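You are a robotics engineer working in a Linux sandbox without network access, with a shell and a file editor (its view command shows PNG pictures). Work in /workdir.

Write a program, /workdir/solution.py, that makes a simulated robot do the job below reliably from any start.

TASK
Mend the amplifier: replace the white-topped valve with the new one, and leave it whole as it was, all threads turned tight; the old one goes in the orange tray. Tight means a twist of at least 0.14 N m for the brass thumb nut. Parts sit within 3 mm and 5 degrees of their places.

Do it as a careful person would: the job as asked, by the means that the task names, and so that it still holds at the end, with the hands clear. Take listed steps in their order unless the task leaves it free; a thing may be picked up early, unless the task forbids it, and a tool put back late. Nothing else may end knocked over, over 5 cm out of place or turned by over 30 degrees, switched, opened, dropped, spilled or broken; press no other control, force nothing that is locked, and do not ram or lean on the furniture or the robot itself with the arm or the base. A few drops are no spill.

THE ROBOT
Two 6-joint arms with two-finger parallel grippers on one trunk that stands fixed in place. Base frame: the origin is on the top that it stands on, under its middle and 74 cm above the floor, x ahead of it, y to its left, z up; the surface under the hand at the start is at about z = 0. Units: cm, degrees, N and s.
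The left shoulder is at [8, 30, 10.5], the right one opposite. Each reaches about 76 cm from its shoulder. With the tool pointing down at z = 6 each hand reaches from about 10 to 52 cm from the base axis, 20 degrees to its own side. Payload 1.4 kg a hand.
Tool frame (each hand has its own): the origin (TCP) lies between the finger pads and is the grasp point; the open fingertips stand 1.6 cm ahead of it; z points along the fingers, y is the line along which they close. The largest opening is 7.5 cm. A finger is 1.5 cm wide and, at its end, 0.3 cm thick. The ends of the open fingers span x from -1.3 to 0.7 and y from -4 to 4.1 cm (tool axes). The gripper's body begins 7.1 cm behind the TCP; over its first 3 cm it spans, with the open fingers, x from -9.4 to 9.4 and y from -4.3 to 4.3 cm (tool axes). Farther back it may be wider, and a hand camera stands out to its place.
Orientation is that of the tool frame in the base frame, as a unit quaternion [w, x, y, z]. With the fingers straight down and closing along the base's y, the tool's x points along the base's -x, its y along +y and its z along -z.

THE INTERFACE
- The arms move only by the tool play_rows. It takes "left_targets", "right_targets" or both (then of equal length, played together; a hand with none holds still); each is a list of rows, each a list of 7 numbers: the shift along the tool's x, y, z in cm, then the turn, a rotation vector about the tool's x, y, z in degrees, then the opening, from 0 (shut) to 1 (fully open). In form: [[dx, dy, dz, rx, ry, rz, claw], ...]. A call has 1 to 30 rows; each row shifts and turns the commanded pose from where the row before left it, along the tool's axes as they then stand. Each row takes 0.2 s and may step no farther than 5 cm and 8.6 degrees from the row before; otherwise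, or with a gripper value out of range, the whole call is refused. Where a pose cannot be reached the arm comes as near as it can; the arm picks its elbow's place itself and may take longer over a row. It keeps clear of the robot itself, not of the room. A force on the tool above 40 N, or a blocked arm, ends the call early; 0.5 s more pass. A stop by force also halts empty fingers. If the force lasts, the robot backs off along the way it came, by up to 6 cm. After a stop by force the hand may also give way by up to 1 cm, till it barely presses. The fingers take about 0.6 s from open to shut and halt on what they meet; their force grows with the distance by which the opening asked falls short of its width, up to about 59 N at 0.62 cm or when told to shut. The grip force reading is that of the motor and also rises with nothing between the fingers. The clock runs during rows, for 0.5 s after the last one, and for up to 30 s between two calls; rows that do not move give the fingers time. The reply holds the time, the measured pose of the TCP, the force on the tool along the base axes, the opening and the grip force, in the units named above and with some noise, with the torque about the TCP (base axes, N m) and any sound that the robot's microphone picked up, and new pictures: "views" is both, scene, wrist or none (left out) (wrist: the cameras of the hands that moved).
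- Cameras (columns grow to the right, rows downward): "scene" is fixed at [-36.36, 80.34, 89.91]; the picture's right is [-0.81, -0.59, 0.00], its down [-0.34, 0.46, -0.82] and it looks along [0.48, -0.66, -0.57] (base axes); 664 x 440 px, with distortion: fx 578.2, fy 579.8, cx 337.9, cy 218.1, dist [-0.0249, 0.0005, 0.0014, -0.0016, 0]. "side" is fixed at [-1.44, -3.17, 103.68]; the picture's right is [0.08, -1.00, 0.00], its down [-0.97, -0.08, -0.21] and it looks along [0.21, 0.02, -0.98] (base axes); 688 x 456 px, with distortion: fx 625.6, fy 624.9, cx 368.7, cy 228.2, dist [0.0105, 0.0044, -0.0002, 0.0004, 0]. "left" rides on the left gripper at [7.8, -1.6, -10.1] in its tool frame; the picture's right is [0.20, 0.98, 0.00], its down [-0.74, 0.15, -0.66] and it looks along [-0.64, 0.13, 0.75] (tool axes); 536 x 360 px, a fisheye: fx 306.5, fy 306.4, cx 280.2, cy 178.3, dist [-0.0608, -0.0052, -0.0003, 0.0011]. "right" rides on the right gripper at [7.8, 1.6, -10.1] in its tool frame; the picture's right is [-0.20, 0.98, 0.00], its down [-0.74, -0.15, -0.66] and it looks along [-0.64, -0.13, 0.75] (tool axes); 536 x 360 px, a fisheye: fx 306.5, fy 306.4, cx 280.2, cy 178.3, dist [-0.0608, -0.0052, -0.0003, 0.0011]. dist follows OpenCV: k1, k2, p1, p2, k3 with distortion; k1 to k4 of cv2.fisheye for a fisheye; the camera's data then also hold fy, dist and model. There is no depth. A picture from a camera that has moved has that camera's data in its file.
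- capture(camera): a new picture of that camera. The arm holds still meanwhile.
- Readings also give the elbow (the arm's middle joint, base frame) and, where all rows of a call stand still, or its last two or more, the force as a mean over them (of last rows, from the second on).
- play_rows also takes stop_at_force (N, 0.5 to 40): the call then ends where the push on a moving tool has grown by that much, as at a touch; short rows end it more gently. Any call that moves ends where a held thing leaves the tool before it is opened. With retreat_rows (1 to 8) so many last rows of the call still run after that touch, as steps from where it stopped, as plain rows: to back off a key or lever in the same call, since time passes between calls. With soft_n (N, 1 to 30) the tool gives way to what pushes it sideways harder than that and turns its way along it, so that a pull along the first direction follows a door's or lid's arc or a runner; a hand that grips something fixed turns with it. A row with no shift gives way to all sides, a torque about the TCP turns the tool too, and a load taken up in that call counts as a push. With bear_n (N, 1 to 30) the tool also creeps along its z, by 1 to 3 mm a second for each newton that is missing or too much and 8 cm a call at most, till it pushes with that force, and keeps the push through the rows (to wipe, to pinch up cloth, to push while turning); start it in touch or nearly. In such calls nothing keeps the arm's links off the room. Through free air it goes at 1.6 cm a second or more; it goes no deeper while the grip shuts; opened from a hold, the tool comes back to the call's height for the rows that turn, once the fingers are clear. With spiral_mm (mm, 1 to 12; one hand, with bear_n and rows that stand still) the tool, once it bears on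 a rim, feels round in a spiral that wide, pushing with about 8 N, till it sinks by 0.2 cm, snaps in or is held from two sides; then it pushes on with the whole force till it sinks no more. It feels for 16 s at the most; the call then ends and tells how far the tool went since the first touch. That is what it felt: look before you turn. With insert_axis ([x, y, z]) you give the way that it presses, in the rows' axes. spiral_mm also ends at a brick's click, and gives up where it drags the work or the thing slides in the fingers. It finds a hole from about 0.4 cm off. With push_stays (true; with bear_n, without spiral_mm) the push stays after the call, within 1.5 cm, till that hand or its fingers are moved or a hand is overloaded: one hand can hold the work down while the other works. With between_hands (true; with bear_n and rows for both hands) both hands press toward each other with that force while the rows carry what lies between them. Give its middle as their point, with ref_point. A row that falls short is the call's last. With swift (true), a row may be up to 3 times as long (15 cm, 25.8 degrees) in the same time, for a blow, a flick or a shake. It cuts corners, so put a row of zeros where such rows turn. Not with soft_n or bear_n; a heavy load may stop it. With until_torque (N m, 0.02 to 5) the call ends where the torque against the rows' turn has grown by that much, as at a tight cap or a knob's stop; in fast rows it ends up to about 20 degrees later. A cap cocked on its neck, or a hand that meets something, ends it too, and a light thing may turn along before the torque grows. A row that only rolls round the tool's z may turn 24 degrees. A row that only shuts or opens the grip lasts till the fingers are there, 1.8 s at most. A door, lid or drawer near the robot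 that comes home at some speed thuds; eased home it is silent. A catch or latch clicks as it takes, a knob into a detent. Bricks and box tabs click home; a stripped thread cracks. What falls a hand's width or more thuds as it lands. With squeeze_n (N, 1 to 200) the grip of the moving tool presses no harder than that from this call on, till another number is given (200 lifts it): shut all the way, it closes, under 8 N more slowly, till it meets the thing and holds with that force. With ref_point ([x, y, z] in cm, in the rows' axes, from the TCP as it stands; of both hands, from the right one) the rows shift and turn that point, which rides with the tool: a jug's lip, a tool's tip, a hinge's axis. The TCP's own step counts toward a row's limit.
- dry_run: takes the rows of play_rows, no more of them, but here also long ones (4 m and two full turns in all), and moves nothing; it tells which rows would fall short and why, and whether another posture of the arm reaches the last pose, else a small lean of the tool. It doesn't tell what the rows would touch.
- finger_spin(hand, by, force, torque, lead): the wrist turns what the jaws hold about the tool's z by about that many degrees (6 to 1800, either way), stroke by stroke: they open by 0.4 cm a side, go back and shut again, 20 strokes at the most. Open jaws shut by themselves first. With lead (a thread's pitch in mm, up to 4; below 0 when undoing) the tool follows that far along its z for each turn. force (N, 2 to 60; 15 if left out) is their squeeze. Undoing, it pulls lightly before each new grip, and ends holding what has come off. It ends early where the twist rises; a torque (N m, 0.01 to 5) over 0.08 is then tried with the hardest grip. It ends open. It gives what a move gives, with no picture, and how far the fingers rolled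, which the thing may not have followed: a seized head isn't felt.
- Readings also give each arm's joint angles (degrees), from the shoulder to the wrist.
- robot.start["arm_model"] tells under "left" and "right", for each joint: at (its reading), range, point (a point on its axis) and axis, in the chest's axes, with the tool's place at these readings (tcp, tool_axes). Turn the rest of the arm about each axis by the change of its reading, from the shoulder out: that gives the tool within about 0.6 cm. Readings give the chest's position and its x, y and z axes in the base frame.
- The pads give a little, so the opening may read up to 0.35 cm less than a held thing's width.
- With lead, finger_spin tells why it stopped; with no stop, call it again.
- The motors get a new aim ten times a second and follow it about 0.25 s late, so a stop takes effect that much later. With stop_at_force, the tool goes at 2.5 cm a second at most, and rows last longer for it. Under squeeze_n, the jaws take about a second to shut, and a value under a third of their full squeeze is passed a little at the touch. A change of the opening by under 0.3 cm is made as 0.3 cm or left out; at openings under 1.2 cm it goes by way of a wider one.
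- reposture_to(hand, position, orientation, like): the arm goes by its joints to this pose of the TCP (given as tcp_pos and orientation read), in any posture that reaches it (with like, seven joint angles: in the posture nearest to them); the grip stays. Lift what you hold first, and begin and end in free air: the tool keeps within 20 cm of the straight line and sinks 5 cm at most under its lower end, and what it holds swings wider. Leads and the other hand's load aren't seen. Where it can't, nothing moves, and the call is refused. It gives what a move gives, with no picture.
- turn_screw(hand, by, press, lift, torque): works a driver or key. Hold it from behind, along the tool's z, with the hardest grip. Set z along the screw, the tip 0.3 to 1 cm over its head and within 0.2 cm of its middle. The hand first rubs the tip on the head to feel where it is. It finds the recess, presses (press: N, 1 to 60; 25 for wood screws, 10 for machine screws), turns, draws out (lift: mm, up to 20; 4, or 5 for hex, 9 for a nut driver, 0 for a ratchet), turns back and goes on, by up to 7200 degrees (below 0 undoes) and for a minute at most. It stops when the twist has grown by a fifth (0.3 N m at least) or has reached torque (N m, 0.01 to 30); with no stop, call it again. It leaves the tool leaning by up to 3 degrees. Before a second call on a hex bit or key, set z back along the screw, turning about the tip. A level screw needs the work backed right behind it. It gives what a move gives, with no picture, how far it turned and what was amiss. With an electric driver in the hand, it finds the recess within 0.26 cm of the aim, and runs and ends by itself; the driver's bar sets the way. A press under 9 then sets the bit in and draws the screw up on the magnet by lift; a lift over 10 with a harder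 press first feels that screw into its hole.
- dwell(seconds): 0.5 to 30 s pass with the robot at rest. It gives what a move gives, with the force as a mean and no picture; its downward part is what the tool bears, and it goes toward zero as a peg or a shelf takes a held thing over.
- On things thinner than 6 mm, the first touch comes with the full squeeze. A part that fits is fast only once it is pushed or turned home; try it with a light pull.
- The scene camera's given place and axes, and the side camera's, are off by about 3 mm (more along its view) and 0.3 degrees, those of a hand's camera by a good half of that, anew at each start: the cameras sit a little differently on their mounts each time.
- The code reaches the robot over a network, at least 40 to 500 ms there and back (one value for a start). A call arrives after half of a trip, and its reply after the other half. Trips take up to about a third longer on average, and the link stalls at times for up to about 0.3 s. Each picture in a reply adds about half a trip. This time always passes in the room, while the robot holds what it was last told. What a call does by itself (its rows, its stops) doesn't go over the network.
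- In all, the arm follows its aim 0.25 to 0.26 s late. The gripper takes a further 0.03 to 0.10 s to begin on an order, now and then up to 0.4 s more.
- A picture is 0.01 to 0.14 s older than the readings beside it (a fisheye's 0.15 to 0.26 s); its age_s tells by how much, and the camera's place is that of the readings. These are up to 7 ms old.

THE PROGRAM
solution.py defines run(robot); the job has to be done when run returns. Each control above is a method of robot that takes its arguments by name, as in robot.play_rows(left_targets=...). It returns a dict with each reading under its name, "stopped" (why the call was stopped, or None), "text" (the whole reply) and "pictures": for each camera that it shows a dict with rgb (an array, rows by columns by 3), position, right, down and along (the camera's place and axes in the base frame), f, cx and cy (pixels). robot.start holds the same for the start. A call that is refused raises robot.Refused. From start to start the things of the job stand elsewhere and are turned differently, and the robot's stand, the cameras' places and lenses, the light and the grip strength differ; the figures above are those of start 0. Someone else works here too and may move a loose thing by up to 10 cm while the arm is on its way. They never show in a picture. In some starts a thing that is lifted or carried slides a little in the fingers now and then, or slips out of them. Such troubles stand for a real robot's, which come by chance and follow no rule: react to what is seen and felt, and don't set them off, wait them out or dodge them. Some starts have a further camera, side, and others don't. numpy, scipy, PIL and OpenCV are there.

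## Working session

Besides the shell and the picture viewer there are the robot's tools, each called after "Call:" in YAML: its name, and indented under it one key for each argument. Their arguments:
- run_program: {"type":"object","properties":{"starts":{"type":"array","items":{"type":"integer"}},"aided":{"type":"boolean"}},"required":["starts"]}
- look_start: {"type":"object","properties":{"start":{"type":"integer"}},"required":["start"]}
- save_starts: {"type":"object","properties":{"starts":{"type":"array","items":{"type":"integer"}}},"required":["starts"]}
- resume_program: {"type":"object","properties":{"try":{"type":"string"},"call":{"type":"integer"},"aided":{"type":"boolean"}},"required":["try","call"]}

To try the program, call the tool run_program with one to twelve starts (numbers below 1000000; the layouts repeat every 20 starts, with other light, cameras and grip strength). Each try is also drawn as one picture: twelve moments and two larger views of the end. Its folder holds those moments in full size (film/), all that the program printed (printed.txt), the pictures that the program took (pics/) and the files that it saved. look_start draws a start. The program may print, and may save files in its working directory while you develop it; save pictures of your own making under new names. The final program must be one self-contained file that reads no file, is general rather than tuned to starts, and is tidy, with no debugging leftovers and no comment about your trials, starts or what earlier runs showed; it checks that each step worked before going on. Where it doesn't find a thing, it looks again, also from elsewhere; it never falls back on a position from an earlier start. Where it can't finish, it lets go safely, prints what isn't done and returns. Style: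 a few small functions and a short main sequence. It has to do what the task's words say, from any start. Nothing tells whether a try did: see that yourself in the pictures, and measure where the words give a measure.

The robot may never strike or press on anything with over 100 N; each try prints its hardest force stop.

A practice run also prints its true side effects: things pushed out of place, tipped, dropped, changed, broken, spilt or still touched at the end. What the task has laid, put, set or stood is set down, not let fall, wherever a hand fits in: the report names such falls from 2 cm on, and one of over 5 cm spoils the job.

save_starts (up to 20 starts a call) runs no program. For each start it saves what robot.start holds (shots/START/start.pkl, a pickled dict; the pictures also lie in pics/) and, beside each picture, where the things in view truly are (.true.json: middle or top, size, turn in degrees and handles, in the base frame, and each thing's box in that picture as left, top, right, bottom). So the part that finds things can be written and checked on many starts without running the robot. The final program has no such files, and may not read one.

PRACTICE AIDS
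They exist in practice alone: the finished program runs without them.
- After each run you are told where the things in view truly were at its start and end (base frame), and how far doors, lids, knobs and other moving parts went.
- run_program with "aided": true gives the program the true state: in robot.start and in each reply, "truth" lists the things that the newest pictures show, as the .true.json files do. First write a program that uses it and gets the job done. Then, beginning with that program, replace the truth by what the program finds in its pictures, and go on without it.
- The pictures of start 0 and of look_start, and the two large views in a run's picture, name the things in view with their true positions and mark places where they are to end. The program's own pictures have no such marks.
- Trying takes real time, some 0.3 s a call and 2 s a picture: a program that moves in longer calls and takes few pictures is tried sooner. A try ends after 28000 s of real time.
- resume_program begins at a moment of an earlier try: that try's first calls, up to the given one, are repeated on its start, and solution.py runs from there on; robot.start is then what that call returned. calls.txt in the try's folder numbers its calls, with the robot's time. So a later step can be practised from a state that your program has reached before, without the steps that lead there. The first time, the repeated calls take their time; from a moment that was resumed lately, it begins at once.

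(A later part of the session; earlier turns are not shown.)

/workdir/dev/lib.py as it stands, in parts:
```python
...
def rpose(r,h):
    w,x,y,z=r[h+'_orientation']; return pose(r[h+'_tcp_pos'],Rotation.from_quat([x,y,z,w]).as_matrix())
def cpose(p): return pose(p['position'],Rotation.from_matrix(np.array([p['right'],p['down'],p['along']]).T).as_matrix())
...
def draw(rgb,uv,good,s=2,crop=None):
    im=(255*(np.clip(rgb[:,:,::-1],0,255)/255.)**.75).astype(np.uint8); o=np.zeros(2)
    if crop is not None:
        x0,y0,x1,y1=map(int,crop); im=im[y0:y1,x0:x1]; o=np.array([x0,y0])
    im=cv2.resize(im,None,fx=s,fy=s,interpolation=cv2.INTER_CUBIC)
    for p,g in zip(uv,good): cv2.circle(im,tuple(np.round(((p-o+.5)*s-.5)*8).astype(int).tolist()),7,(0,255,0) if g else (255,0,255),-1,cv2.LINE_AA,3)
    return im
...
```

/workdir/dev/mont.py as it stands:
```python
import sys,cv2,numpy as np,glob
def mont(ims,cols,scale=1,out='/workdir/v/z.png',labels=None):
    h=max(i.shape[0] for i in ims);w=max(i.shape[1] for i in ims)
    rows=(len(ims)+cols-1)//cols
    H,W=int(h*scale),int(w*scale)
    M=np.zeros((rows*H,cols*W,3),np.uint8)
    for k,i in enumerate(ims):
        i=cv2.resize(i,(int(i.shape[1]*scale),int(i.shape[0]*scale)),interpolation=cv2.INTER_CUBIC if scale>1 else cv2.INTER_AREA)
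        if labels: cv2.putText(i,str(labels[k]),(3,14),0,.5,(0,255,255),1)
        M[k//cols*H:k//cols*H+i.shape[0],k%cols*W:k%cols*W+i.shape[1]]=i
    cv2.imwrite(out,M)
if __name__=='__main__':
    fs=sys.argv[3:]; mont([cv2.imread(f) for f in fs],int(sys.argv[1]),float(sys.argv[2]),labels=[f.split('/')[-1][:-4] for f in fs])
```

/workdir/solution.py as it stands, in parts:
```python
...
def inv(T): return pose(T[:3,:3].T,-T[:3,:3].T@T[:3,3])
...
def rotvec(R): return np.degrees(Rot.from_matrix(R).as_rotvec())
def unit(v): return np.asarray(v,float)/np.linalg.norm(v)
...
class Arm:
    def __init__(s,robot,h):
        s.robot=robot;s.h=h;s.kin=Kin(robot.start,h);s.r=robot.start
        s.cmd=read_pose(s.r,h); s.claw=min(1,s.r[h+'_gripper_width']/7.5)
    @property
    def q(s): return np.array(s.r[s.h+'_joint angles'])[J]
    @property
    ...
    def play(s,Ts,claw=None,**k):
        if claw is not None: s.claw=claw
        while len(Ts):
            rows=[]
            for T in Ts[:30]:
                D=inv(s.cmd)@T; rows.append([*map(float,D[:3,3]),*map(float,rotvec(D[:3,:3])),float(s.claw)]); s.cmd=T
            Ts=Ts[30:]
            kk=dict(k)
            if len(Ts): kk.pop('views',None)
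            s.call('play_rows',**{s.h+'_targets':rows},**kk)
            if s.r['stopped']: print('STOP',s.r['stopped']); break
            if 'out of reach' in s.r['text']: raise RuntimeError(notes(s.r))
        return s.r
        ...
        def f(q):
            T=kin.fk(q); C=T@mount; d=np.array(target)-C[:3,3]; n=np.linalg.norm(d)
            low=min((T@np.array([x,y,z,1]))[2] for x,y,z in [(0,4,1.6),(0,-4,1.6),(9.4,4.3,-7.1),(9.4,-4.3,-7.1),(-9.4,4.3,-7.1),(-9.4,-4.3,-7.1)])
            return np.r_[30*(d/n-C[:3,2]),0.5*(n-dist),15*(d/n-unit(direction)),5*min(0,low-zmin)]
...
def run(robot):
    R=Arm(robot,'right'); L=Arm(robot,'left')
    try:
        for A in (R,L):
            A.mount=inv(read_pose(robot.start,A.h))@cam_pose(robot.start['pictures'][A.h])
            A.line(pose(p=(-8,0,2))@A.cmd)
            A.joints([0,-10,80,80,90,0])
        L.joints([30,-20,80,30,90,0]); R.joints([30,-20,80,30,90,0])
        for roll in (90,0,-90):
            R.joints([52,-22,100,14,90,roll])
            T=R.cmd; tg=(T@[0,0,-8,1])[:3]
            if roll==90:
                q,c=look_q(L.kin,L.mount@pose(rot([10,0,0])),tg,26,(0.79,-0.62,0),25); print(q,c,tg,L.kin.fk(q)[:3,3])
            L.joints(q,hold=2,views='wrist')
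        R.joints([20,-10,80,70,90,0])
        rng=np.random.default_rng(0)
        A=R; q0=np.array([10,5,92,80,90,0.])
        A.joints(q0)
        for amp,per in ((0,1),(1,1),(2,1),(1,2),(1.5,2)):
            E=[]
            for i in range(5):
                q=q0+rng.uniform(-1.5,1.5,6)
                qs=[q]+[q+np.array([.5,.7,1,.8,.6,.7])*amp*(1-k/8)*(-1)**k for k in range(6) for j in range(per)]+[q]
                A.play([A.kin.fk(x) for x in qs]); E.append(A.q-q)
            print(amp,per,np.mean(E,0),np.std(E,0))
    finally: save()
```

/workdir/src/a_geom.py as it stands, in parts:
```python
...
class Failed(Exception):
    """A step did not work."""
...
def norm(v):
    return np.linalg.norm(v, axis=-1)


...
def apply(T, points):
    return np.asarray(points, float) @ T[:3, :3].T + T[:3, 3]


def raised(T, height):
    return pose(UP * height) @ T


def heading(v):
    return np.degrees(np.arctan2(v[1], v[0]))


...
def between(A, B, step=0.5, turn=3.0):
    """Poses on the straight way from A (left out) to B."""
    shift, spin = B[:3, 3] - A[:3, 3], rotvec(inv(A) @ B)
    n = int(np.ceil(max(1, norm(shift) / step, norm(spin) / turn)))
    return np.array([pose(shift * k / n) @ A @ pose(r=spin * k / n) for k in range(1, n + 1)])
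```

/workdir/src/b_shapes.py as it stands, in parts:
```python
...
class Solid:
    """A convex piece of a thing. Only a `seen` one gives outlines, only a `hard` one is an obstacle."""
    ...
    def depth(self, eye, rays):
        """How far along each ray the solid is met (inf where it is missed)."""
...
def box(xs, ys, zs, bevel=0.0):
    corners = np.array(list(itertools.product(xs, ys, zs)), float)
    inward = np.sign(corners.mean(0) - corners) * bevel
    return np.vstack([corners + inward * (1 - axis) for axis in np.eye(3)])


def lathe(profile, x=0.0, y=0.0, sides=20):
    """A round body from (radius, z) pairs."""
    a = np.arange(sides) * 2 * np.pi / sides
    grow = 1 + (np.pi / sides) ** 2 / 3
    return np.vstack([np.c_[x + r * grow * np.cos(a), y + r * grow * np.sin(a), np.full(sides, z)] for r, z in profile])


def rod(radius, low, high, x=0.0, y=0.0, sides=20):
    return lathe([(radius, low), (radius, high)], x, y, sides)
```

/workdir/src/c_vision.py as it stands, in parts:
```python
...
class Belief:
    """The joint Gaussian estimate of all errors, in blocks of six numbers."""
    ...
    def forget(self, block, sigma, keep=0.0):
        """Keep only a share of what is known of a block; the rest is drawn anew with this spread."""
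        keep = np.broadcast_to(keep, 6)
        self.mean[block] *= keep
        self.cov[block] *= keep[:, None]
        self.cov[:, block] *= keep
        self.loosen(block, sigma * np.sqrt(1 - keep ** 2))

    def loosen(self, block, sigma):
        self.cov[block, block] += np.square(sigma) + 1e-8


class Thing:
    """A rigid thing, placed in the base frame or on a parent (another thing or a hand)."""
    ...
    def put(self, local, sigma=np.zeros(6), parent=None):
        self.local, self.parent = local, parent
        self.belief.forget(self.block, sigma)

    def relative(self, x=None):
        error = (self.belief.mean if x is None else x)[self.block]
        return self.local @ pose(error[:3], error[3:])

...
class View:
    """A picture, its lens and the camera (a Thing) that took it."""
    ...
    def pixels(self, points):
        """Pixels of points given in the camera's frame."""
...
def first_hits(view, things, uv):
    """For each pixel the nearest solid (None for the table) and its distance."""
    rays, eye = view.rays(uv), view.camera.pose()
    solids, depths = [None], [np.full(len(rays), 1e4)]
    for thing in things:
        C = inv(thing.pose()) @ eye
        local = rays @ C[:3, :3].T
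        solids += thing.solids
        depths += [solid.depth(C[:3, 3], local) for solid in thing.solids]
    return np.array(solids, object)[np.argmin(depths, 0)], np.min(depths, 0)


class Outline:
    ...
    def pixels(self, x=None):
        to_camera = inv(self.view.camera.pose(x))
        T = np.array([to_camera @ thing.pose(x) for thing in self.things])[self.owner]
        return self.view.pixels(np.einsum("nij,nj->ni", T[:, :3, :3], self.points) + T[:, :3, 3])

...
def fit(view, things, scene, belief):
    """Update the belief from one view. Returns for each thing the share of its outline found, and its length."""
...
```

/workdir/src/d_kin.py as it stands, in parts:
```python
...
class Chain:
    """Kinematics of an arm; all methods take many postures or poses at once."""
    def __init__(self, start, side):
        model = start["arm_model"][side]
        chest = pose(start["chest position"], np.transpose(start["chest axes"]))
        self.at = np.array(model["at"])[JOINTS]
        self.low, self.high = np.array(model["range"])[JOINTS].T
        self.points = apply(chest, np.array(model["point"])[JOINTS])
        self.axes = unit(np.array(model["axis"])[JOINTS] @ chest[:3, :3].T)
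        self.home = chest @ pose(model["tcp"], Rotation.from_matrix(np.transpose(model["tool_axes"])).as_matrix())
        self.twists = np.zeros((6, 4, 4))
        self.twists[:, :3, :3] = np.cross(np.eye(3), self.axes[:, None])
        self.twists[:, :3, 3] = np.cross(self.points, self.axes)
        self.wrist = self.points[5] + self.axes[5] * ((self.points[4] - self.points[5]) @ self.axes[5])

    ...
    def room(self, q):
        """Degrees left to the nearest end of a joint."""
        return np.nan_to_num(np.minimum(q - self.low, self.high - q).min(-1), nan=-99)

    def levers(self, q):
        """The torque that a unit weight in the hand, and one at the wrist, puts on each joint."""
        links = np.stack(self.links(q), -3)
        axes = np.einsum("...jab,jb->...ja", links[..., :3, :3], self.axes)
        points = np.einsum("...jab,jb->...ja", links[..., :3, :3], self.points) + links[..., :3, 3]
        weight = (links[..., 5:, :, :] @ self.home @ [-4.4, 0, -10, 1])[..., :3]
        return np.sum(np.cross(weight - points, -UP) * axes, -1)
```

View /workdir/v/z.png

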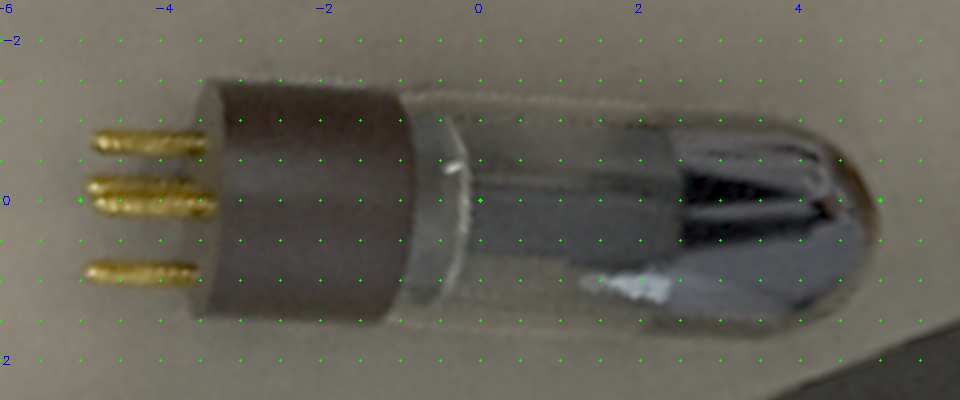

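```bash
cd /workdir/src; cat >> b_shapes.py <<'E'
# The amplifier's frame lies on the table under the middle socket: x along the row of valves, y to the back.
# The guard's frame lies on its top, a nut's on its underside, a valve's at its pin tips with x to its mark.
SOCKETS, STUDS = (-5.0, 0.0, 5.0), (-9.7, 9.7)
SEAT_Z, GUARD_Z, STUD_Z = 4.0, 14.8, 16.0
PIN_LENGTH, VALVE_LENGTH, GUARD_DEPTH, HOLDER_Z = 1.4, 9.6, 1.4, 3.4


def amplifier_solids():
    solids = [Solid(box((-11.45, 11.45), (-3.755, 10.165), (0.49, 5), 0.1), "maroon"),
              Solid(rod(1.28, 5, 9.12, 0, 7.67, 12), "metal", seen=False),
              Solid(rod(1.28, 9.12, 9.13, 0, 7.67), "metal", hard=False),
              Solid(box((7.6, 9.8), (-5.7, -3.8), (1.6, 3.8)), "black", seen=False)]
    for x in (-6, 6):
        solids.append(Solid(box((x - 2.94, x + 2.94), (5.35, 9.65), (4.8, 9.93), 0.2), "black"))
    for x in STUDS:
        solids += [Solid(rod(0.59, 5, 14.6, x, 0, 12), "metal"), Solid(rod(0.25, 14.6, STUD_Z, x, 0, 10), "metal")]
    for x in SOCKETS:
        solids += [Solid(rod(1.76, 5, 5.39, x), "white", hard=False),
                   Solid(box((x - 0.15, x + 0.15), (-2.95, -2.1), (5, 5.02)), "white", hard=False)]
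    return solids


def guard_solids():
    solids = [Solid(box((-11, 11), (-2.6, 2.6), (-0.2, 0)), "metal")]
    solids += [Solid(box((-11, 11), (s * 2.6, s * 2.4), (-GUARD_DEPTH, -0.1)), "metal") for s in (-1, 1)]
    holes = [(1.4 * i, 1.2 * j) for i in range(-5, 6) for j in (-1, 0, 1)] + [(x, 0) for x in STUDS]
    return solids + [Solid(rod(0.335, 0, 0.01, x, y, 10), "hole", hard=False) for x, y in holes]


def nut_solids():
    return [Solid(rod(1.055, 0, 1.46), "brass"), Solid(rod(0.34, -0.01, 1.47, sides=10), "bore", hard=False)]


def valve_solids(top="getter"):
    dome = [(1.4, 7.1)] + [(1.4 * np.cos(a), 8.2 + 1.4 * np.sin(a)) for a in np.radians([0, 20, 40, 60, 80])]
    solids = [Solid(rod(1.49, PIN_LENGTH, 3.8), "brown"), Solid(rod(1.38, 3.8, 7.1, sides=12), "glass", seen=False),
              Solid(lathe(dome, sides=16), top)]
    for x, y in itertools.product((-0.58, 0.58), repeat=2):
        solids.append(Solid(lathe([(0.08, 0), (0.17, 0.15), (0.17, PIN_LENGTH)], x, y, 8), "brass"))
    return solids + [Solid(box((1.48, 1.52), (-0.12, 0.12), (1.8, 3.4)), "white", hard=False)]


def holder_solids():
    return [Solid(rod(3.4, 0, HOLDER_Z, sides=28), "wood"), Solid(rod(1.58, HOLDER_Z, HOLDER_Z + 0.01), "bore", hard=False)]


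def tray_solids():
    walls = [box((s * 3.8, s * 4.25), (-6.25, 6.25), (0, 2.8)) for s in (-1, 1)]
    walls += [box((-4.25, 4.25), (s * 5.8, s * 6.25), (0, 2.8)) for s in (-1, 1)]
    shell = np.vstack([lathe([(0.9, 0), (1.05, 2.8)], x, y, 12) for x in (-3.2, 3.2) for y in (-5.2, 5.2)])
    return [Solid(shell, "orange", hard=False)] + [Solid(w, None, seen=False) for w in walls]


def hand_solids(width):
    finger = np.array([(0.5, 0, 1.75), (0.5, 0.3, 1.75), (-0.7, 0, 1.9), (-0.7, 0.3, 1.9), (1, 0, -6.5), (1, 2.7, -6.5),
                       (-4.9, 0, -3.5), (-4.9, 1.5, -3.5), (-5, 0, -7), (-5, 2.7, -7), (1, 2.9, -5.5)]) + [0, width / 2, 0]
    pieces = [finger, finger * [1, -1, 1], box((-9.4, 1), (-6, 6), (-9.3, -6.6))]
    return [Solid(points, "black", seen=False) for points in pieces]


def hand_balls(width, camera_y):
    """Balls (x, y, z, radius) that fill a hand, in the tool frame."""
    finger = [(0.4, 1.45, 0.2), (-0.7, 1.45, 0.2), (0.4, 0.3, 0.35), (-1.1, 0.3, 0.35), (0.3, -1.2, 0.5), (-1.9, -1.2, 0.5),
              (0, -2.7, 0.8), (-2.9, -2.7, 0.8), (-0.3, -4.3, 1.2), (-4.5, -4.5, 1.1), (-0.4, -6, 1.45), (-3, -6, 1.45),
              (-6.3, -5.8, 1.3), (-8.5, -6.3, 1.3)]
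    balls = [(x, s * (width / 2 + r), z, r) for x, z, r in finger for s in (-1, 1)]
    balls += [(x, y, -8.4, 1.7) for x in (-8, -4.4, -0.7) for y in (-3, 0, 3)]
    balls += [(-4.4, 0, z, 3.3) for z in (-11.5, -15, -18.5)] + [(-8.3, 0, -10.3, 1.5)]
    return np.array(balls + [(x, camera_y * x / 8, -12.3, 1.1) for x in (1.5, 3.5, 5.5)] + [(8.7, camera_y, -11.5, 2.3)])


E
python3 - <<'E'
p='c_vision.py'; s=open(p).read()
s=s.replace("""        solids += thing.solids
        depths += [solid.depth(C[:3, 3], local) for solid in thing.solids]
""","""        for solid in (s for s in thing.solids if s.colour):
            solids.append(solid)
            depths.append(solid.depth(C[:3, 3], local))
""")
open(p,'w').write(s)
p='d_kin.py'; s=open(p).read()
s=s[:s.index("    def levers")]+'''    def balls(self, q):
        """Balls that fill the arm from its foot to its wrist; the first seven are the foot and the upper arm."""
        p, links = self.points, self.links(q)
        across = unit(np.cross(p[3] - p[2], self.axes[1]))
        spots = [(0, p[0] - UP * 2, 5.5)] + [(1, p[1] + (p[2] - p[1]) * t, 5 - t * (t < 1)) for t in np.linspace(0, 1, 6)]
        spots += [(2, p[2] + (p[3] - p[2]) * t + across * 6 * (1 - t), 4) for t in np.linspace(0, 1, 6)]
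        spots += [(3, self.wrist + unit(p[4] - self.wrist) * 6, 4)]
        centres = np.stack([(links[k] @ [*point, 1])[..., :3] for k, point, _ in spots], -2)
        return centres, np.array([radius for _, _, radius in spots])


'''
open(p,'w').write(s)
E
cat > e_arm.py <<'E'
OPEN = 7.5
DITHER = np.array([0.55, 0.9, 1.0, 0.85, 0.65, 0.7])
PLAY = np.full(6, 0.15)
REST = np.array([15.0, -20.0, 75.0, 75.0, 90.0, 0.0])
MAST = np.array([(0, 0, 2, 5.4), (0, 0, 7.5, 4.8)] + [(0.5 - 0.36 * h, 0, 7.3 + h, 3.2) for h in range(4, 50, 3)])


def tool_pose(reading, side):
    return pose(reading[side + "_tcp_pos"], Rotation.from_quat(np.roll(reading[side + "_orientation"], -1)).as_matrix())


def camera_pose(picture):
    axes = np.transpose([picture["right"], picture["down"], picture["along"]])
    return pose(picture["position"], Rotation.from_matrix(axes).as_matrix())


def gaps(a, a_radii, b, b_radii):
    """The least gap between two sets of balls."""
    squares = np.sum(a * a, -1)[..., None] + np.sum(b * b, -1)[..., None, :] - 2 * a @ np.swapaxes(b, -1, -2)
    return (np.sqrt(np.abs(squares)) - a_radii[:, None] - b_radii).min((-1, -2))


class Arm:
    """An arm with its hand and camera. Poses are true ones; joint angles are as the motors read them."""

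    def __init__(self, world, side):
        start, belief = world.robot.start, world.belief
        self.world, self.side, self.chain = world, side, Chain(start, side)
        self.offset, self.play = belief.add(np.array([1.2, 1.2, 1.2, 2, 2, 2])), belief.add(PLAY)
        self.foot, self.camera, self.hand = (Thing(name, [], belief) for name in ("foot", "camera", "hand"))
        self.foot.put(pose(self.chain.points[0]), [0.7, 0.7, 0.5, 0.4, 0.4, 0.1])
        self.camera.put(inv(tool_pose(start, side)) @ camera_pose(start["pictures"][side]), np.full(6, 0.18), self)
        self.hand.put(np.eye(4), parent=self)
        self.command, self.bias, self.opening = tool_pose(start, side), np.zeros(6), OPEN
        self.viewed_from, self.held, self.adrift = self.joints(), None, False

    def read(self, name):
        return np.asarray(self.world.reading[f"{self.side}_{name}"], float)

    def joints(self):
        return self.chain.solve(tool_pose(self.world.reading, self.side))

    def blocks(self):
        return [*self.offset, *self.play, *self.foot.block]

    def pose(self, x=None):
        return self.tool(self.viewed_from, x)

    def tool(self, q=None, x=None):
        x = self.world.belief.mean if x is None else x
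        q = self.joints() if q is None else q
        return self.foot.pose(x) @ inv(self.foot.local) @ self.chain.tool(q + x[self.offset] + x[self.play])

    def solve(self, T):
        x = self.world.belief.mean
        return self.chain.solve(self.foot.local @ inv(self.foot.pose()) @ T) - x[self.offset] - x[self.play]

    def clearance(self, q, width=None, load=None, ignore=()):
        """For each posture the least gap to the room and the robot. `load` is a thing and its pose in the hand."""
        load = load or (self.held and (self.held, self.held.relative()))
        balls = hand_balls(self.read("gripper_width") if width is None else width, self.camera.local[1, 3])
        if load:
            balls = np.vstack([balls, np.c_[apply(load[1], load[0].balls[:, :3]), load[0].balls[:, 3]]])
            ignore = [*ignore, load[0]]
        T = self.tool(q)
        hand, radii = balls[:, :3] @ T[:, :3, :3].transpose(0, 2, 1) + T[:, None, :3, 3], balls[:, 3]
        limbs, sizes = self.chain.balls(q)
        moving = np.concatenate([hand, limbs[:, 9:]], 1), np.r_[radii, sizes[9:]]
        fixed = np.vstack([MAST, self.world.other(self).filled()])
        return np.minimum.reduce([(self.world.distance(moving[0], ignore) - moving[1]).min(1),
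                                  gaps(hand, radii, limbs[:, :7], sizes[:7]), gaps(*moving, fixed[:, :3], fixed[:, 3])])

    def filled(self):
        """Balls that fill this arm as it stands."""
        balls = hand_balls(self.read("gripper_width"), self.camera.local[1, 3])
        return np.vstack([np.column_stack(self.chain.balls(self.joints())), np.c_[apply(self.tool(), balls[:, :3]), balls[:, 3] + 1]])

    def margin(self, T, **circumstances):
        """For tool poses: the clearance, or a negative number where the joints do not reach."""
        q = self.solve(np.reshape(T, (-1, 4, 4)))
        margin = np.minimum(self.chain.room(q) - 1.5, 30) / 2
        if (margin > 0).any():
            margin[margin > 0] = np.minimum(margin[margin > 0] + 0.2, self.clearance(q[margin > 0], **circumstances))
        return margin.reshape(np.shape(T)[:-2])

    def route(self, goal, wanted):
        """Postures that lead to the goal, keeping the wanted clearance away from the ends (RRT-connect)."""
        start, rng = self.joints(), np.random.default_rng(0)
        ends = np.array([start, goal])
        slack = self.clearance(ends) - 0.1

        def free(a, b):
            q = np.linspace(a, b, int(np.abs(b - a).max() / 1.5) + 2)
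            needed = np.minimum(wanted, (slack + 0.06 * np.abs(q[:, None] - ends).max(-1)).min(1))
            return all((self.clearance(q[k::4]) >= needed[k::4]).all() for k in range(min(4, len(q))))

        trees = [[[start]], [[goal]]]
        for k in range(1200):
            tree, other = trees[k % 2], trees[1 - k % 2]
            path = tree[rng.integers(len(tree))]
            if k:
                step = rng.normal(size=6) * [12, 8, 8, 10, 12, 20] + (REST - path[-1]) * [0, 0.4, 0.6, 0.3, 0.3, 0]
                new = np.clip(path[-1] + step * rng.uniform(0.1, 1.3), self.chain.low + 2, self.chain.high - 2)
                if abs(new[4] - 90) > 70 or not free(path[-1], new):
                    continue
                path = path + [new]
                tree.append(path)
            back = min(other, key=lambda p: norm(p[-1] - path[-1]) * rng.uniform(1, 1.5))
            if free(path[-1], back[-1]):
                path = (path + back[::-1])[::1 - 2 * (k % 2)]
                short = [0]
                while short[-1] < len(path) - 1:
                    i = short[-1]
                    short.append(next(j for j in range(len(path) - 1, i, -1) if j == i + 1 or free(path[i], path[j])))
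                return [path[i] for i in short]
        return None

    def run_rows(self, postures, **options):
        """Send postures as rows. Returns False if the robot ended them early."""
        poses = self.chain.tool(np.clip(np.array(postures) + self.bias, self.chain.low, self.chain.high))
        for first in range(0, len(poses), 30):
            part = poses[first:first + 30]
            steps = inv(np.array([self.command, *part[:-1]])) @ part
            rows = np.c_[steps[:, :3, 3], rotvec(steps), np.full(len(steps), self.opening / OPEN)]
            reply = self.world.call("play_rows", **{self.side + "_targets": rows.tolist()}, **options)
            self.command = part[-1]
            if reply["stopped"] or "out of reach" in reply["text"]:
                self.lose_command()
                return False
        return True

    def lose_command(self):
        """The robot has changed its commanded pose; it lies near the measured one."""
        self.command, self.bias, self.adrift = tool_pose(self.world.reading, self.side), np.zeros(6), True

    def regain_command(self):
        if self.adrift:
            self.lose_command()
            self.world.call("reposture_to", hand=self.side, position=self.read("tcp_pos").tolist(),
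                            orientation=self.read("orientation").tolist(), like=self.read("joint angles").tolist())
            self.adrift = False

    def aim(self):
        """The posture that the arm has been sent to."""
        return self.chain.solve(self.command) - self.bias

    def travel(self, goal):
        """Go to a posture on a way that is clear of everything."""
        self.regain_command()
        path = self.route(goal, 2.0) or self.route(goal, 0.8)
        if path is None:
            raise Failed(f"no free way for the {self.side} arm")
        dense = np.vstack([np.linspace(a, b, 60) for a, b in zip([self.aim()] + path[1:], path[1:])])
        steps = inv(self.tool(dense[:-1])) @ self.tool(dense[1:])
        cost = np.r_[0, np.cumsum(np.maximum(norm(steps[:, :3, 3]) / 2.5, norm(rotvec(steps)) / 8) + 1e-6)]
        n = int(cost[-1]) + 3
        pace = np.cumsum(np.minimum(np.minimum(np.arange(n) + 1, n - np.arange(n)) / 3, 1))
        rows = np.transpose([np.interp(pace / pace[-1] * cost[-1], cost, joint) for joint in dense.T])
        if not self.run_rows([*rows, goal]):
            raise Failed(f"the {self.side} arm was stopped on its way")

    def slide(self, T, step=0.6, **options):
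        """Move the tool straight to a pose."""
        postures = self.solve(between(self.tool(self.aim()), T, step, 4))
        if self.chain.room(postures).min() < -2:
            raise Failed(f"the {self.side} arm does not reach")
        return self.run_rows(postures, **options)

    def settle(self, T, within=0.06, tries=3):
        """Get exactly to a nearby pose: a fading tremble overcomes the joints' friction, a bias their sag."""
        goal = self.solve(T)
        way = list(self.solve(between(self.tool(self.aim()), T, 0.6, 4)))
        for _ in range(tries):
            if not self.run_rows(way + [goal + DITHER * (1 - k / 8) * (-1) ** k for k in range(6)] + [goal]):
                raise Failed(f"the {self.side} arm was stopped")
            error = inv(T) @ self.tool()
            if norm(error[:3, 3]) < within and norm(rotvec(error)) < 10 * within:
                break
            self.bias, way = np.clip(self.bias + 0.8 * (goal - self.joints()), -2, 2), [goal]

    def jaws(self, opening, squeeze=200):
        self.opening = opening
        self.run_rows([self.aim()] * 2, squeeze_n=squeeze)
        return float(self.read("gripper_width"))

    def view(self):
        picture = self.world.call("capture", camera=self.side)["pictures"][self.side]
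        moved = np.abs(self.joints() - self.viewed_from)
        self.world.belief.forget(self.play, PLAY, 0.95 * np.exp(-moved.max() / 40))
        self.viewed_from, self.hand.solids = self.joints(), hand_solids(self.read("gripper_width"))
        return View(picture, self.camera)

    def look(self, *things):
        view = self.view()
        result = fit(view, things, self.world.placed() + [self.hand], self.world.belief)
        self.world.note(view, self, things, result)  # DEV
        return result


E
cat > f_world.py <<'E'
# ---------------------------------------------------------------- the room

class World:
    """The robot, its last reading and what is known of the things around it."""

    def __init__(self, robot):
        self.robot, self.reading, self.belief = robot, dict(robot.start), Belief()
        self.things, self.clutter = [], None
        self.amplifier = self.add("amplifier", amplifier_solids())
        self.tray, self.holder = self.add("tray", tray_solids()), self.add("valve holder", holder_solids())
        self.guard = self.add("guard", guard_solids(), [(x, y, -0.7, 0.7) for x in np.linspace(-10.5, 10.5, 15) for y in (-2, 2)])
        self.nuts = [self.add("thumb nut", nut_solids(), [(0, 0, 0.75, 1.1)]) for _ in STUDS]
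        valve_balls = [(0, 0, 0.9, 1)] + [(0, 0, z, 1.5) for z in (2.4, 3.8, 5.2, 6.7, 8.1)]
        self.valves = [self.add("valve", valve_solids(), valve_balls) for _ in SOCKETS]
        self.spare = self.add("new valve", valve_solids(), valve_balls)
        self.arms = [Arm(self, "left"), Arm(self, "right")]

    def add(self, name, solids, balls=()):
        thing = Thing(name, solids, self.belief)
        thing.balls = np.array(balls, float)
        self.things.append(thing)
        return thing

    def call(self, control, **arguments):
        reply = getattr(self.robot, control)(**arguments)
        self.reading.update(reply)
        self.trace(control, arguments, reply)  # DEV
        return reply

    def other(self, arm):
        return self.arms[arm is self.arms[0]]

    def placed(self):
        return [thing for thing in self.things if thing.local is not None]

    def distance(self, points, ignore=()):
        """How far points are from the table, the clutter and the things."""
        flat = points.reshape(-1, 3)
        least = flat[:, 2].copy()
        for thing in self.placed():
            if thing not in ignore:
                local = apply(inv(thing.pose()), flat)
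                close = np.flatnonzero(np.einsum("ij,ij->i", local, local) < 28 ** 2)
                for solid in (s for s in thing.solids if s.hard and len(close)):
                    near = close[norm(local[close] - solid.centre) < solid.radius + 7]
                    least[near] = np.minimum(least[near], solid.distance(local[near]))
        return least.reshape(points.shape[:-1])


E
cat > ../dev/hooks.py <<'E'
# ---- DEV hooks
import pickle, traceback
np.set_printoptions(precision=2, suppress=True, linewidth=200)
LOG=[]; NCALL=[0]; OUT=open('log.txt','w')
def P(*a):
    print(*a,file=OUT,flush=True)
def _notes(r): return [l for l in r['text'].split('\n') if not l.startswith(('left_','right_','chest','time')) and 'joints allow' not in l]
def _state(w):
    T=w.things+[t for a in w.arms for t in (a.foot,a.camera,a.hand)]
    ref=lambda p: None if p is None else ('arm',w.arms.index(p)) if p in w.arms else ('thing',T.index(p))
    return dict(mean=w.belief.mean.copy(),cov=w.belief.cov.astype(np.float64),things=[(t.local,ref(t.parent)) for t in T],
        arms=[dict(command=a.command,bias=a.bias,opening=a.opening,viewed_from=a.viewed_from,adrift=a.adrift,held=ref(a.held)) for a in w.arms],
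        reading={k:v for k,v in w.reading.items() if k not in('pictures','arm_model')})
def _restore(w,s):
    T=w.things+[t for a in w.arms for t in (a.foot,a.camera,a.hand)]
    de=lambda p: None if p is None else (w.arms if p[0]=='arm' else T)[p[1]]
    w.belief.mean,w.belief.cov=s['mean'].copy(),s['cov'].copy()
    for t,(l,p) in zip(T,s['things']): t.local,t.parent=l,de(p)
    w.reading.update(s['reading'])
    for a,d in zip(w.arms,s['arms']):
        a.__dict__.update(d); a.held=de(d['held']); a.hand.solids=hand_solids(a.read('gripper_width'))
def _trace(w,control,args,r):
    NCALL[0]+=1
    LOG.append(dict(n=NCALL[0],control=control,args=args,reply={k:v for k,v in r.items() if k!='arm_model'}))
    n=_notes(r)
    if n or r['stopped']: P('  #%d'%NCALL[0],control,r.get('time'),n or r['stopped'])
def _note(w,view,arm,things,res):
    LOG[-1].setdefault('fits',[]).append(dict(state=_state(w),things=[w.things.index(t) if t in w.things else -1 for t in things],res=res,
        uv=view.last[0].pixels().astype(np.float32) if hasattr(view,'last') else np.zeros((0,2)),good=((abs(view.last[1])<1)&(view.last[2]>.2)) if hasattr(view,'last') else []))
    P('  #%d look'%NCALL[0],arm.side[0] if arm else '-',' '.join('%s %.2f/%d'%(t.name,*x) for t,x in zip(things,res)))
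World.trace=_trace; World.note=_note
def checkpoint(w,name):
    P('== checkpoint',name,'call',NCALL[0],'t',w.reading['time'])
    st={k:v for k,v in w.robot.start.items()} if 'START' not in globals() else START
    st=dict(st,pictures={c:{k:v for k,v in p.items() if k!='rgb'} for c,p in st['pictures'].items()})
    pickle.dump(dict(state=_state(w),start=st,n=NCALL[0],clutter=w.clutter),open('ck_%s.pkl'%name,'wb'))
def resumed(robot):
    global START
    import base64,zlib
    ck=pickle.loads(zlib.decompress(base64.b64decode(CKPT))); START=ck['start']
    class R: start=START
    w=World(R); w.robot=robot; _restore(w,ck['state']); w.clutter=ck['clutter']; w.reading.update(robot.start); NCALL[0]=ck['n']
    return w
def truth(w,name): return [t for t in w.reading.get('truth',[]) if t['name']==name and 'centre' in t]
def tshow(w,name): P('   truth',name,[(t['centre'],t['yaw'],t['tilt']) for t in truth(w,name)])
_run=run
def run(robot):
    try: _run(robot)
    except Exception: P(traceback.format_exc()); print(traceback.format_exc()[-400:])
    finally: pickle.dump(LOG,open('log.pkl','wb'))
E
cat > ../dev/build.py <<'E'
"""build.py [experiment.py] [checkpoint.pkl] | build.py final"""
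import sys,glob,base64,zlib,pickle
a=sys.argv[1:]
src=''.join(open(f).read() for f in sorted(glob.glob('/workdir/src/[a-z]_*.py')))
if a==['final']:
    src=''.join(l for l in src.splitlines(True) if '# DEV' not in l).rstrip()+'\n'
else:
    for x in a:
        if x.endswith('.py'): src+=open(x).read()+'\n'
        else: src+='CKPT=%r\n'%base64.b64encode(zlib.compress(open(x,'rb').read())); print('resume at call',pickle.load(open(x,'rb'))['n'])
    src+=open('/workdir/dev/hooks.py').read()
compile(src,'s','exec'); open('/workdir/solution.py','w').write(src)
E
cat > ../dev/show.py <<'E'
"""show.py run cols scale crop|- call numbers... (suffix r: raw)"""
from lib import *
L={e['n']:e for e in pickle.load(open(glob.glob(f'/workdir/runs/{sys.argv[1]}/log.pkl')[0],'rb'))}
crop=None if sys.argv[4]=='-' else eval(sys.argv[4]); ims=[]
for n in sys.argv[5:]:
    e=L[int(n.rstrip('r'))]; p=list(e['reply']['pictures'].values())[0]; f=e.get('fits',[dict(uv=[],good=[])])[-1]
    ims.append(draw(p['rgb'],[] if n.endswith('r') else f['uv'],f['good'],float(sys.argv[3]),crop))
mont(ims,int(sys.argv[2]),labels=sys.argv[5:])
E
cat > ../dev/x0.py <<'E'
FLAT=np.array([1,1,0,0,0,3.])
def down(p,yaw,tilt=0): return pose(p,(0,0,yaw))@pose(r=(180,0,0))@pose(r=(0,tilt,0))
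def from_truth(w):
    g=truth(w,'valve amplifier')[0]
    w.amplifier.put(pose([*g['centre'][:2],0],[0,0,g['yaw']])@pose((0,-3.2,0)),FLAT*.1)
    w.guard.put(pose((0,0,GUARD_Z)),FLAT*.04,w.amplifier)
    for n,x in zip(w.nuts,STUDS): n.put(pose((x,0,GUARD_Z)),[.02,.02,.02,0,0,0],w.amplifier)
    for n,x in zip(w.valves,SOCKETS): n.put(pose((x,0,SEAT_Z),(0,0,-90)),parent=w.amplifier)
    for t,name in ((w.tray,'orange tray'),(w.holder,'valve holder')):
        for g in truth(w,name): t.put(pose([*g['centre'][:2],0],[0,0,g['yaw']]),FLAT*.3)
def viewpoint(arm,target,dist,direction,rng=np.random.default_rng(1)):
    d=unit(unit(direction)+rng.normal(size=(400,3))*.25); roll=rng.uniform(0,360,400); T=[]
    for a,r in zip(d,roll):
        x=unit(np.cross(a,[1,.3,0])); T.append(pose(target-a*dist,np.c_[x,np.cross(a,x),a])@pose(r=(0,0,r))@pose(r=(-12,0,0))@inv(arm.camera.relative()))
    T=np.array(T); m=arm.margin(T); q=arm.solve(T)
    return q[np.argmax(np.where(m>2.5,d@unit(direction)-norm(q-arm.joints())/1000,-9+m))]
def calibrate(w,arm):
    s=1 if arm.side=='right' else -1
    for d in ((0,0,-1),(.6,.5*s,-1),(-.4,.4*s,-1)):
        arm.travel(viewpoint(arm,apply(w.amplifier.pose(),(0,2,10)),28,d)); arm.look(w.amplifier,w.guard,*w.nuts)
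    P(arm.side,w.belief.mean[arm.offset],w.belief.mean[arm.foot.block],w.belief.mean[arm.camera.block])
def rel(w,arm,tag=''):
    T=inv(w.amplifier.pose())@arm.tool()
    P(tag,'#%d t %.0f'%(NCALL[0],w.reading['time']),'tcp',T[:3,3],'z',T[:3,2],'yaw %.1f'%heading(T[:3,0]),'q',arm.joints().round(1),'F',arm.read('force'),'M',arm.read('moment'),'w',arm.read('gripper_width'),arm.read('grasp_force'))
E
cat > ../dev/x1.py <<'E'
def run(robot):
    w=World(robot); from_truth(w); L,R=w.arms
    for a in w.arms: a.slide(pose((-8,0,2))@a.tool(),2); a.travel(REST)
    calibrate(w,L); L.travel(REST); calibrate(w,R); checkpoint(w,'cal')
    a=R; nut=w.nuts[1]
    c=np.array([down(nut.pose()[:3,3]+UP*1.9,y)@pose((.1,0,0)) for y in range(0,360,10)]); q=a.solve(c); m=a.margin(c,width=4,ignore=[nut])
    P(np.c_[q[:,[3,5]],m][::2].T)
    k=np.argmin(abs(q[:,5])+100*(m<0)); T=c[k]; a.opening=4.5
    a.travel(a.solve(raised(T,2.5)@pose(r=(0,-8,0)))); a.look(w.amplifier,w.guard,*w.nuts); rel(w,a)
    a.settle(raised(T,.4)); a.look(w.amplifier,w.guard,*w.nuts); rel(w,a)
    a.settle(T); a.look(w.amplifier,w.guard,*w.nuts); rel(w,a); checkpoint(w,'nut')
    for i in range(8):
        r=w.call('finger_spin',hand='right',by=-360,force=25,lead=-1.0); a.lose_command()
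        w.belief.loosen(nut.block,[.05,.05,.3,1,1,0]); w.belief.loosen(w.amplifier.block,FLAT*.1)
        a.look(w.amplifier,w.guard,*w.nuts); rel(w,a); tshow(w,'brass thumb nut'); P(nut.relative()[:3,3])
        if a.read('grasp_force')>5: break
E
cd ../dev; python3 build.py x0.py x1.py
```

```text
(no output)
```

Call:
run_program:
  starts: [16]
  aided: true

```text
start 16: the program ran to its end; ended at 105 s after 29 calls; force stops 0; side effects: va nut1 is still touched; picture: runs/005_start16/film.png
truly, at the start (base frame, cm): valve amplifier middle [27.7, -0.4, 8.0], turned -89.0 degrees; valve guard middle [24.5, -0.4, 14.1], turned -89.0 degrees; valve middle [24.4, 4.6, 8.8], turned -89.0 degrees; valve middle [33.6, -18.3, 1.5], turned 44.0 degrees; valve middle [24.6, -5.4, 8.8], turned -89.0 degrees; brass thumb nut middle [24.3, 9.3, 15.5], turned -89.0 degrees; brass thumb nut middle [24.7, -10.1, 15.5], turned -89.0 degrees; white-topped valve middle [24.5, -0.4, 8.8], turned -89.0 degrees; orange tray top [42.7, 10.0, 0.4], turned -90.0 degrees; microphone grille middle [42.7, 27.0, 2.4], turned -90.0 degrees; blue microphone sleeve middle [42.7, 35.0, 3.3], turned -90.0 degrees; valve holder middle [41.7, -32.0, 1.7], turned 90.0 degrees; orange rubber damper middle [34.7, 28.0, 0.4], turned -90.0 degrees; yellow foam liner middle [34.7, 35.0, 1.5], turned -90.0 degrees; microphone capsule middle [27.7, 28.0, 1.1], turned -90.0 degrees; stand stem middle [27.7, 35.0, 2.4], turned -90.0 degrees
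truly, at the end (base frame, cm): valve amplifier middle [27.7, -0.4, 8.0], turned -89.0 degrees; valve guard middle [24.5, -0.4, 14.1], turned -89.0 degrees; valve middle [24.4, 4.6, 8.8], turned -89.0 degrees; valve middle [33.6, -18.3, 1.5], turned 44.0 degrees; valve middle [24.6, -5.4, 8.8], turned -89.0 degrees; brass thumb nut middle [24.3, 9.3, 15.5], turned -89.0 degrees; brass thumb nut middle [24.7, -10.1, 15.6], turned -24.0 degrees; white-topped valve middle [24.5, -0.4, 8.8], turned -89.0 degrees; orange tray top [42.7, 10.0, 0.4], turned -90.0 degrees; valve amplifier volume knob middle [20.1, -9.3, 2.7], turned to -0.0 degrees (shut -135.0, open 135.0); orange tray middle [42.7, 10.0, 1.4], turned -90.0 degrees; valve holder middle [41.7, -32.0, 1.7], turned 90.0 degrees; microphone capsule middle [27.7, 28.0, 1.1], turned -90.0 degrees; microphone grille middle [42.7, 27.0, 2.4], turned -90.0 degrees; orange rubber damper middle [34.7, 28.0, 0.4], turned -90.0 degrees; yellow foam liner middle [34.7, 35.0, 1.5], turned -90.0 degrees
truly, parts that move: valve amplifier volume knob turns from -135 (shut) to 135 (open) degrees: 0 at the start, 0 to 0 on the way, -0 at the end
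```

```bash
cd /workdir; cat runs/005*/log.txt
```

```text
  #6 capture None ['taken']
  #6 look l amplifier 0.46/232 guard 0.98/315 thumb nut 0.75/12 thumb nut 0.00/0
  #8 capture None ['taken']
  #8 look l amplifier 0.75/232 guard 0.97/357 thumb nut 0.70/23 thumb nut 0.55/31
  #10 capture None ['taken']
  #10 look l amplifier 0.73/270 guard 0.94/330 thumb nut 0.67/27 thumb nut 0.12/8
left [ 0.15 -0.19  0.13 -1.15  0.82  2.55] [-0.41  0.21 -0.1  -0.14  0.02 -0.  ] [-0.03 -0.04 -0.08 -0.03  0.07  0.04]
  #13 capture None ['taken']
  #13 look r amplifier 0.77/219 guard 0.88/392 thumb nut 0.56/9 thumb nut 1.00/10
  #15 capture None ['taken']
  #15 look r amplifier 0.78/223 guard 0.99/354 thumb nut 0.56/27 thumb nut 0.75/36
  #17 capture None ['taken']
  #17 look r amplifier 0.72/212 guard 0.88/360 thumb nut 0.20/5 thumb nut 0.89/38
right [-0.35 -0.35  0.42  0.19  1.86 -1.22] [-0.2   0.46 -0.08 -0.04  0.03 -0.  ] [ 0.2  -0.04 -0.16 -0.02 -0.01 -0.08]
== checkpoint cal call 17 t 33.6
[[  85.37   85.64   85.8    85.76   85.54   85.27   85.1    85.1    85.28   85.56   85.82   85.96   85.92   85.72   85.44   85.19   85.07   85.15]
 [-125.66 -148.35 -171.88  164.38  141.15  118.93   97.94   78.12   59.28   41.18   23.58    6.25  -11.02  -28.43  -46.22  -64.61  -83.84 -104.14]
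 [  -4.58  -15.92  -27.69  -23.94  -12.32   -1.21    0.25    0.25    0.25    0.25    0.25    0.25    0.25    0.25    0.25    0.25    0.25    0.25]]
  #19 capture None ['taken']
  #19 look r amplifier 0.67/276 guard 0.93/297 thumb nut 0.56/25 thumb nut 0.66/53
 #19 t 39 tcp [ 9.64  0.37 19.51] z [-0.12  0.12 -0.99] yaw -42.0 q [45.9  3.5 83.6 83.4 87.8 -2.6] F [-0.8 -2.3  0.3] M [-0.01 -0.09 -0.07] w 4.5 0.1
  #23 capture None ['taken']
  #23 look r amplifier 0.58/267 guard 0.93/166 thumb nut 0.33/6 thumb nut 0.59/58
 #23 t 46 tcp [ 9.74 -0.17 16.95] z [ 0.   -0.01 -1.  ] yaw -40.7 q [46.4 10.3 82.7 87.3 87.9 -3.1] F [-1.  -1.5 -2. ] M [ 0.01 -0.03 -0.01] w 4.5 0.0
  #27 capture None ['taken']
  #27 look r amplifier 0.56/273 guard 0.91/159 thumb nut 0.00/5 thumb nut 0.67/60
 #27 t 53 tcp [ 9.8  -0.12 16.48] z [ 0. -0. -1.] yaw -40.8 q [46.6  9.9 84.2 86.  88.4 -3. ] F [3.9 4.3 3.3] M [-0.04  0.08  0.06] w 4.5 0.1
== checkpoint nut call 27 t 53.2
  #28 finger_spin 104.7 ['fingers rolled: -67.0', 'strokes: 5', 'stopped: the arm has no room for the strokes']
  #29 capture None ['taken']
  #29 look r amplifier 0.73/293 guard 0.90/451 thumb nut 0.62/32 thumb nut 0.38/45
 #29 t 105 tcp [ 9.6  -0.19 16.35] z [ 0.02  0.01 -1.  ] yaw 81.9 q [  54.7   -4.9  100.    84.6   88.9 -117.6] F [3.1 2.2 1.2] M [-0.01  0.16 -0.04] w 1.96 21.5
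   truth brass thumb nut [([24.3, 9.3, 15.5], -89.0, 0), ([24.7, -10.1, 15.6], -24.0, 0)]
[ 9.7   0.01 14.77]
```

```bash
cd /workdir/dev; ls -la --time-style=full-iso ../runs/00[35]*/{solution.py,log.pkl,film.png} | cut -c25-; cat > /tmp/b.py <<'E'
import sys; sys.path.insert(0,'/workdir/dev')
from lib import *
L=pickle.load(open('/workdir/runs/005_start16/log.pkl','rb')); st=pickle.load(open('/workdir/shots/16/start.pkl','rb')); ch=Chain(st,'right'); c=rpose(st,'right')
for e in L:
    for r in e['args'].get('right_targets',[]): c=c@pose(r[:3],r[3:6])
    if e['control']=='play_rows' and e['n']>10: print(e['n'],e['reply']['time'],len(e['args'].get('right_targets',[])),ch.solve(c),ch.solve(rpose(e['reply'],'right'))-ch.solve(c),e['reply']['right_tcp_pos'])
print(L[5]['reply'].keys())
E
python3 /tmp/b.py; python3 show.py '005*' 3 2.2 130,20,420,280 6 27 29
```

```text
  1442656 1970-01-01 00:00:00.000000000 +0000 ../runs/003_start0/film.png
 12936764 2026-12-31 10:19:56.008873022 +0000 ../runs/003_start0/log.pkl
     6584 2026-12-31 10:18:24.052358078 +0000 ../runs/003_start0/solution.py
  1609201 1970-01-01 00:00:00.000000000 +0000 ../runs/003_start13/film.png
 12923403 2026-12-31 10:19:44.984872557 +0000 ../runs/003_start13/log.pkl
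     6584 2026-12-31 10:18:24.126094110 +0000 ../runs/003_start13/solution.py
  1526383 1970-01-01 00:00:00.000000000 +0000 ../runs/005_start16/film.png
  7147737 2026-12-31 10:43:40.961329455 +0000 ../runs/005_start16/log.pkl
    42081 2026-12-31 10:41:42.813937289 +0000 ../runs/005_start16/solution.py
11 24.7 0 [ 15. -20.  75.  75.  90.   0.] [-0.15  0.72 -0.58  1.09 -0.3   0.09] [30.25, -23.47, 35.2]
12 28.3 15 [31.66 -3.44 91.03 77.13 59.93 75.54] [-0.45 -0.17 -0.62  0.11  0.35 -0.78] [24.42, -4.88, 24.92]
14 30.4 6 [ 27.31 -20.99 112.88  61.53  53.11  60.47] [ 0.09  0.51 -0.73  0.9   0.62  0.28] [20.98, -7.66, 22.91]
16 33.6 11 [ 12.99  -0.58 103.57  74.94  36.1   90.05] [-0.02 -0.24  0.29  0.19  0.38 -0.91] [28.93, -8.31, 23.48]
18 39.1 23 [46.26  4.03 83.92 83.92 87.58 -2.64] [-0.4  -0.5  -0.33 -0.55  0.26  0.07] [24.78, -10.02, 19.65]
20 42.2 11 [46.49 10.32 82.54 87.31 88.03 -2.95] [-0.36 -0.01 -0.08  0.04  0.07 -0.11] [24.5, -10.29, 17.27]
21 44.3 8 [46.78 10.33 82.6  87.28 87.98 -2.86] [-0.03 -0.03  0.02  0.11  0.04  0.16] [24.2, -10.11, 17.22]
22 46.5 8 [46.57 10.34 82.53 87.22 87.99 -3.06] [-0.17 -0.    0.19  0.11 -0.11 -0.08] [24.31, -10.21, 17.16]
24 48.8 8 [46.5  10.02 83.47 86.25 88.28 -2.79] [-0.04  0.32 -0.09  0.13 -0.17 -0.19] [24.45, -10.11, 16.85]
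25 51.0 8 [46.41  9.76 83.66 86.24 88.35 -2.68] [-0.11  0.34 -0.29  0.24 -0.05 -0.1 ] [24.49, -10.23, 16.97]
26 53.2 8 [46.45  9.69 83.86 86.14 88.27 -2.73] [ 0.14  0.22  0.32 -0.16  0.09 -0.23] [24.35, -10.23, 16.72]
dict_keys(['stopped', 'text', 'taken', 'truth', 'pictures'])
```

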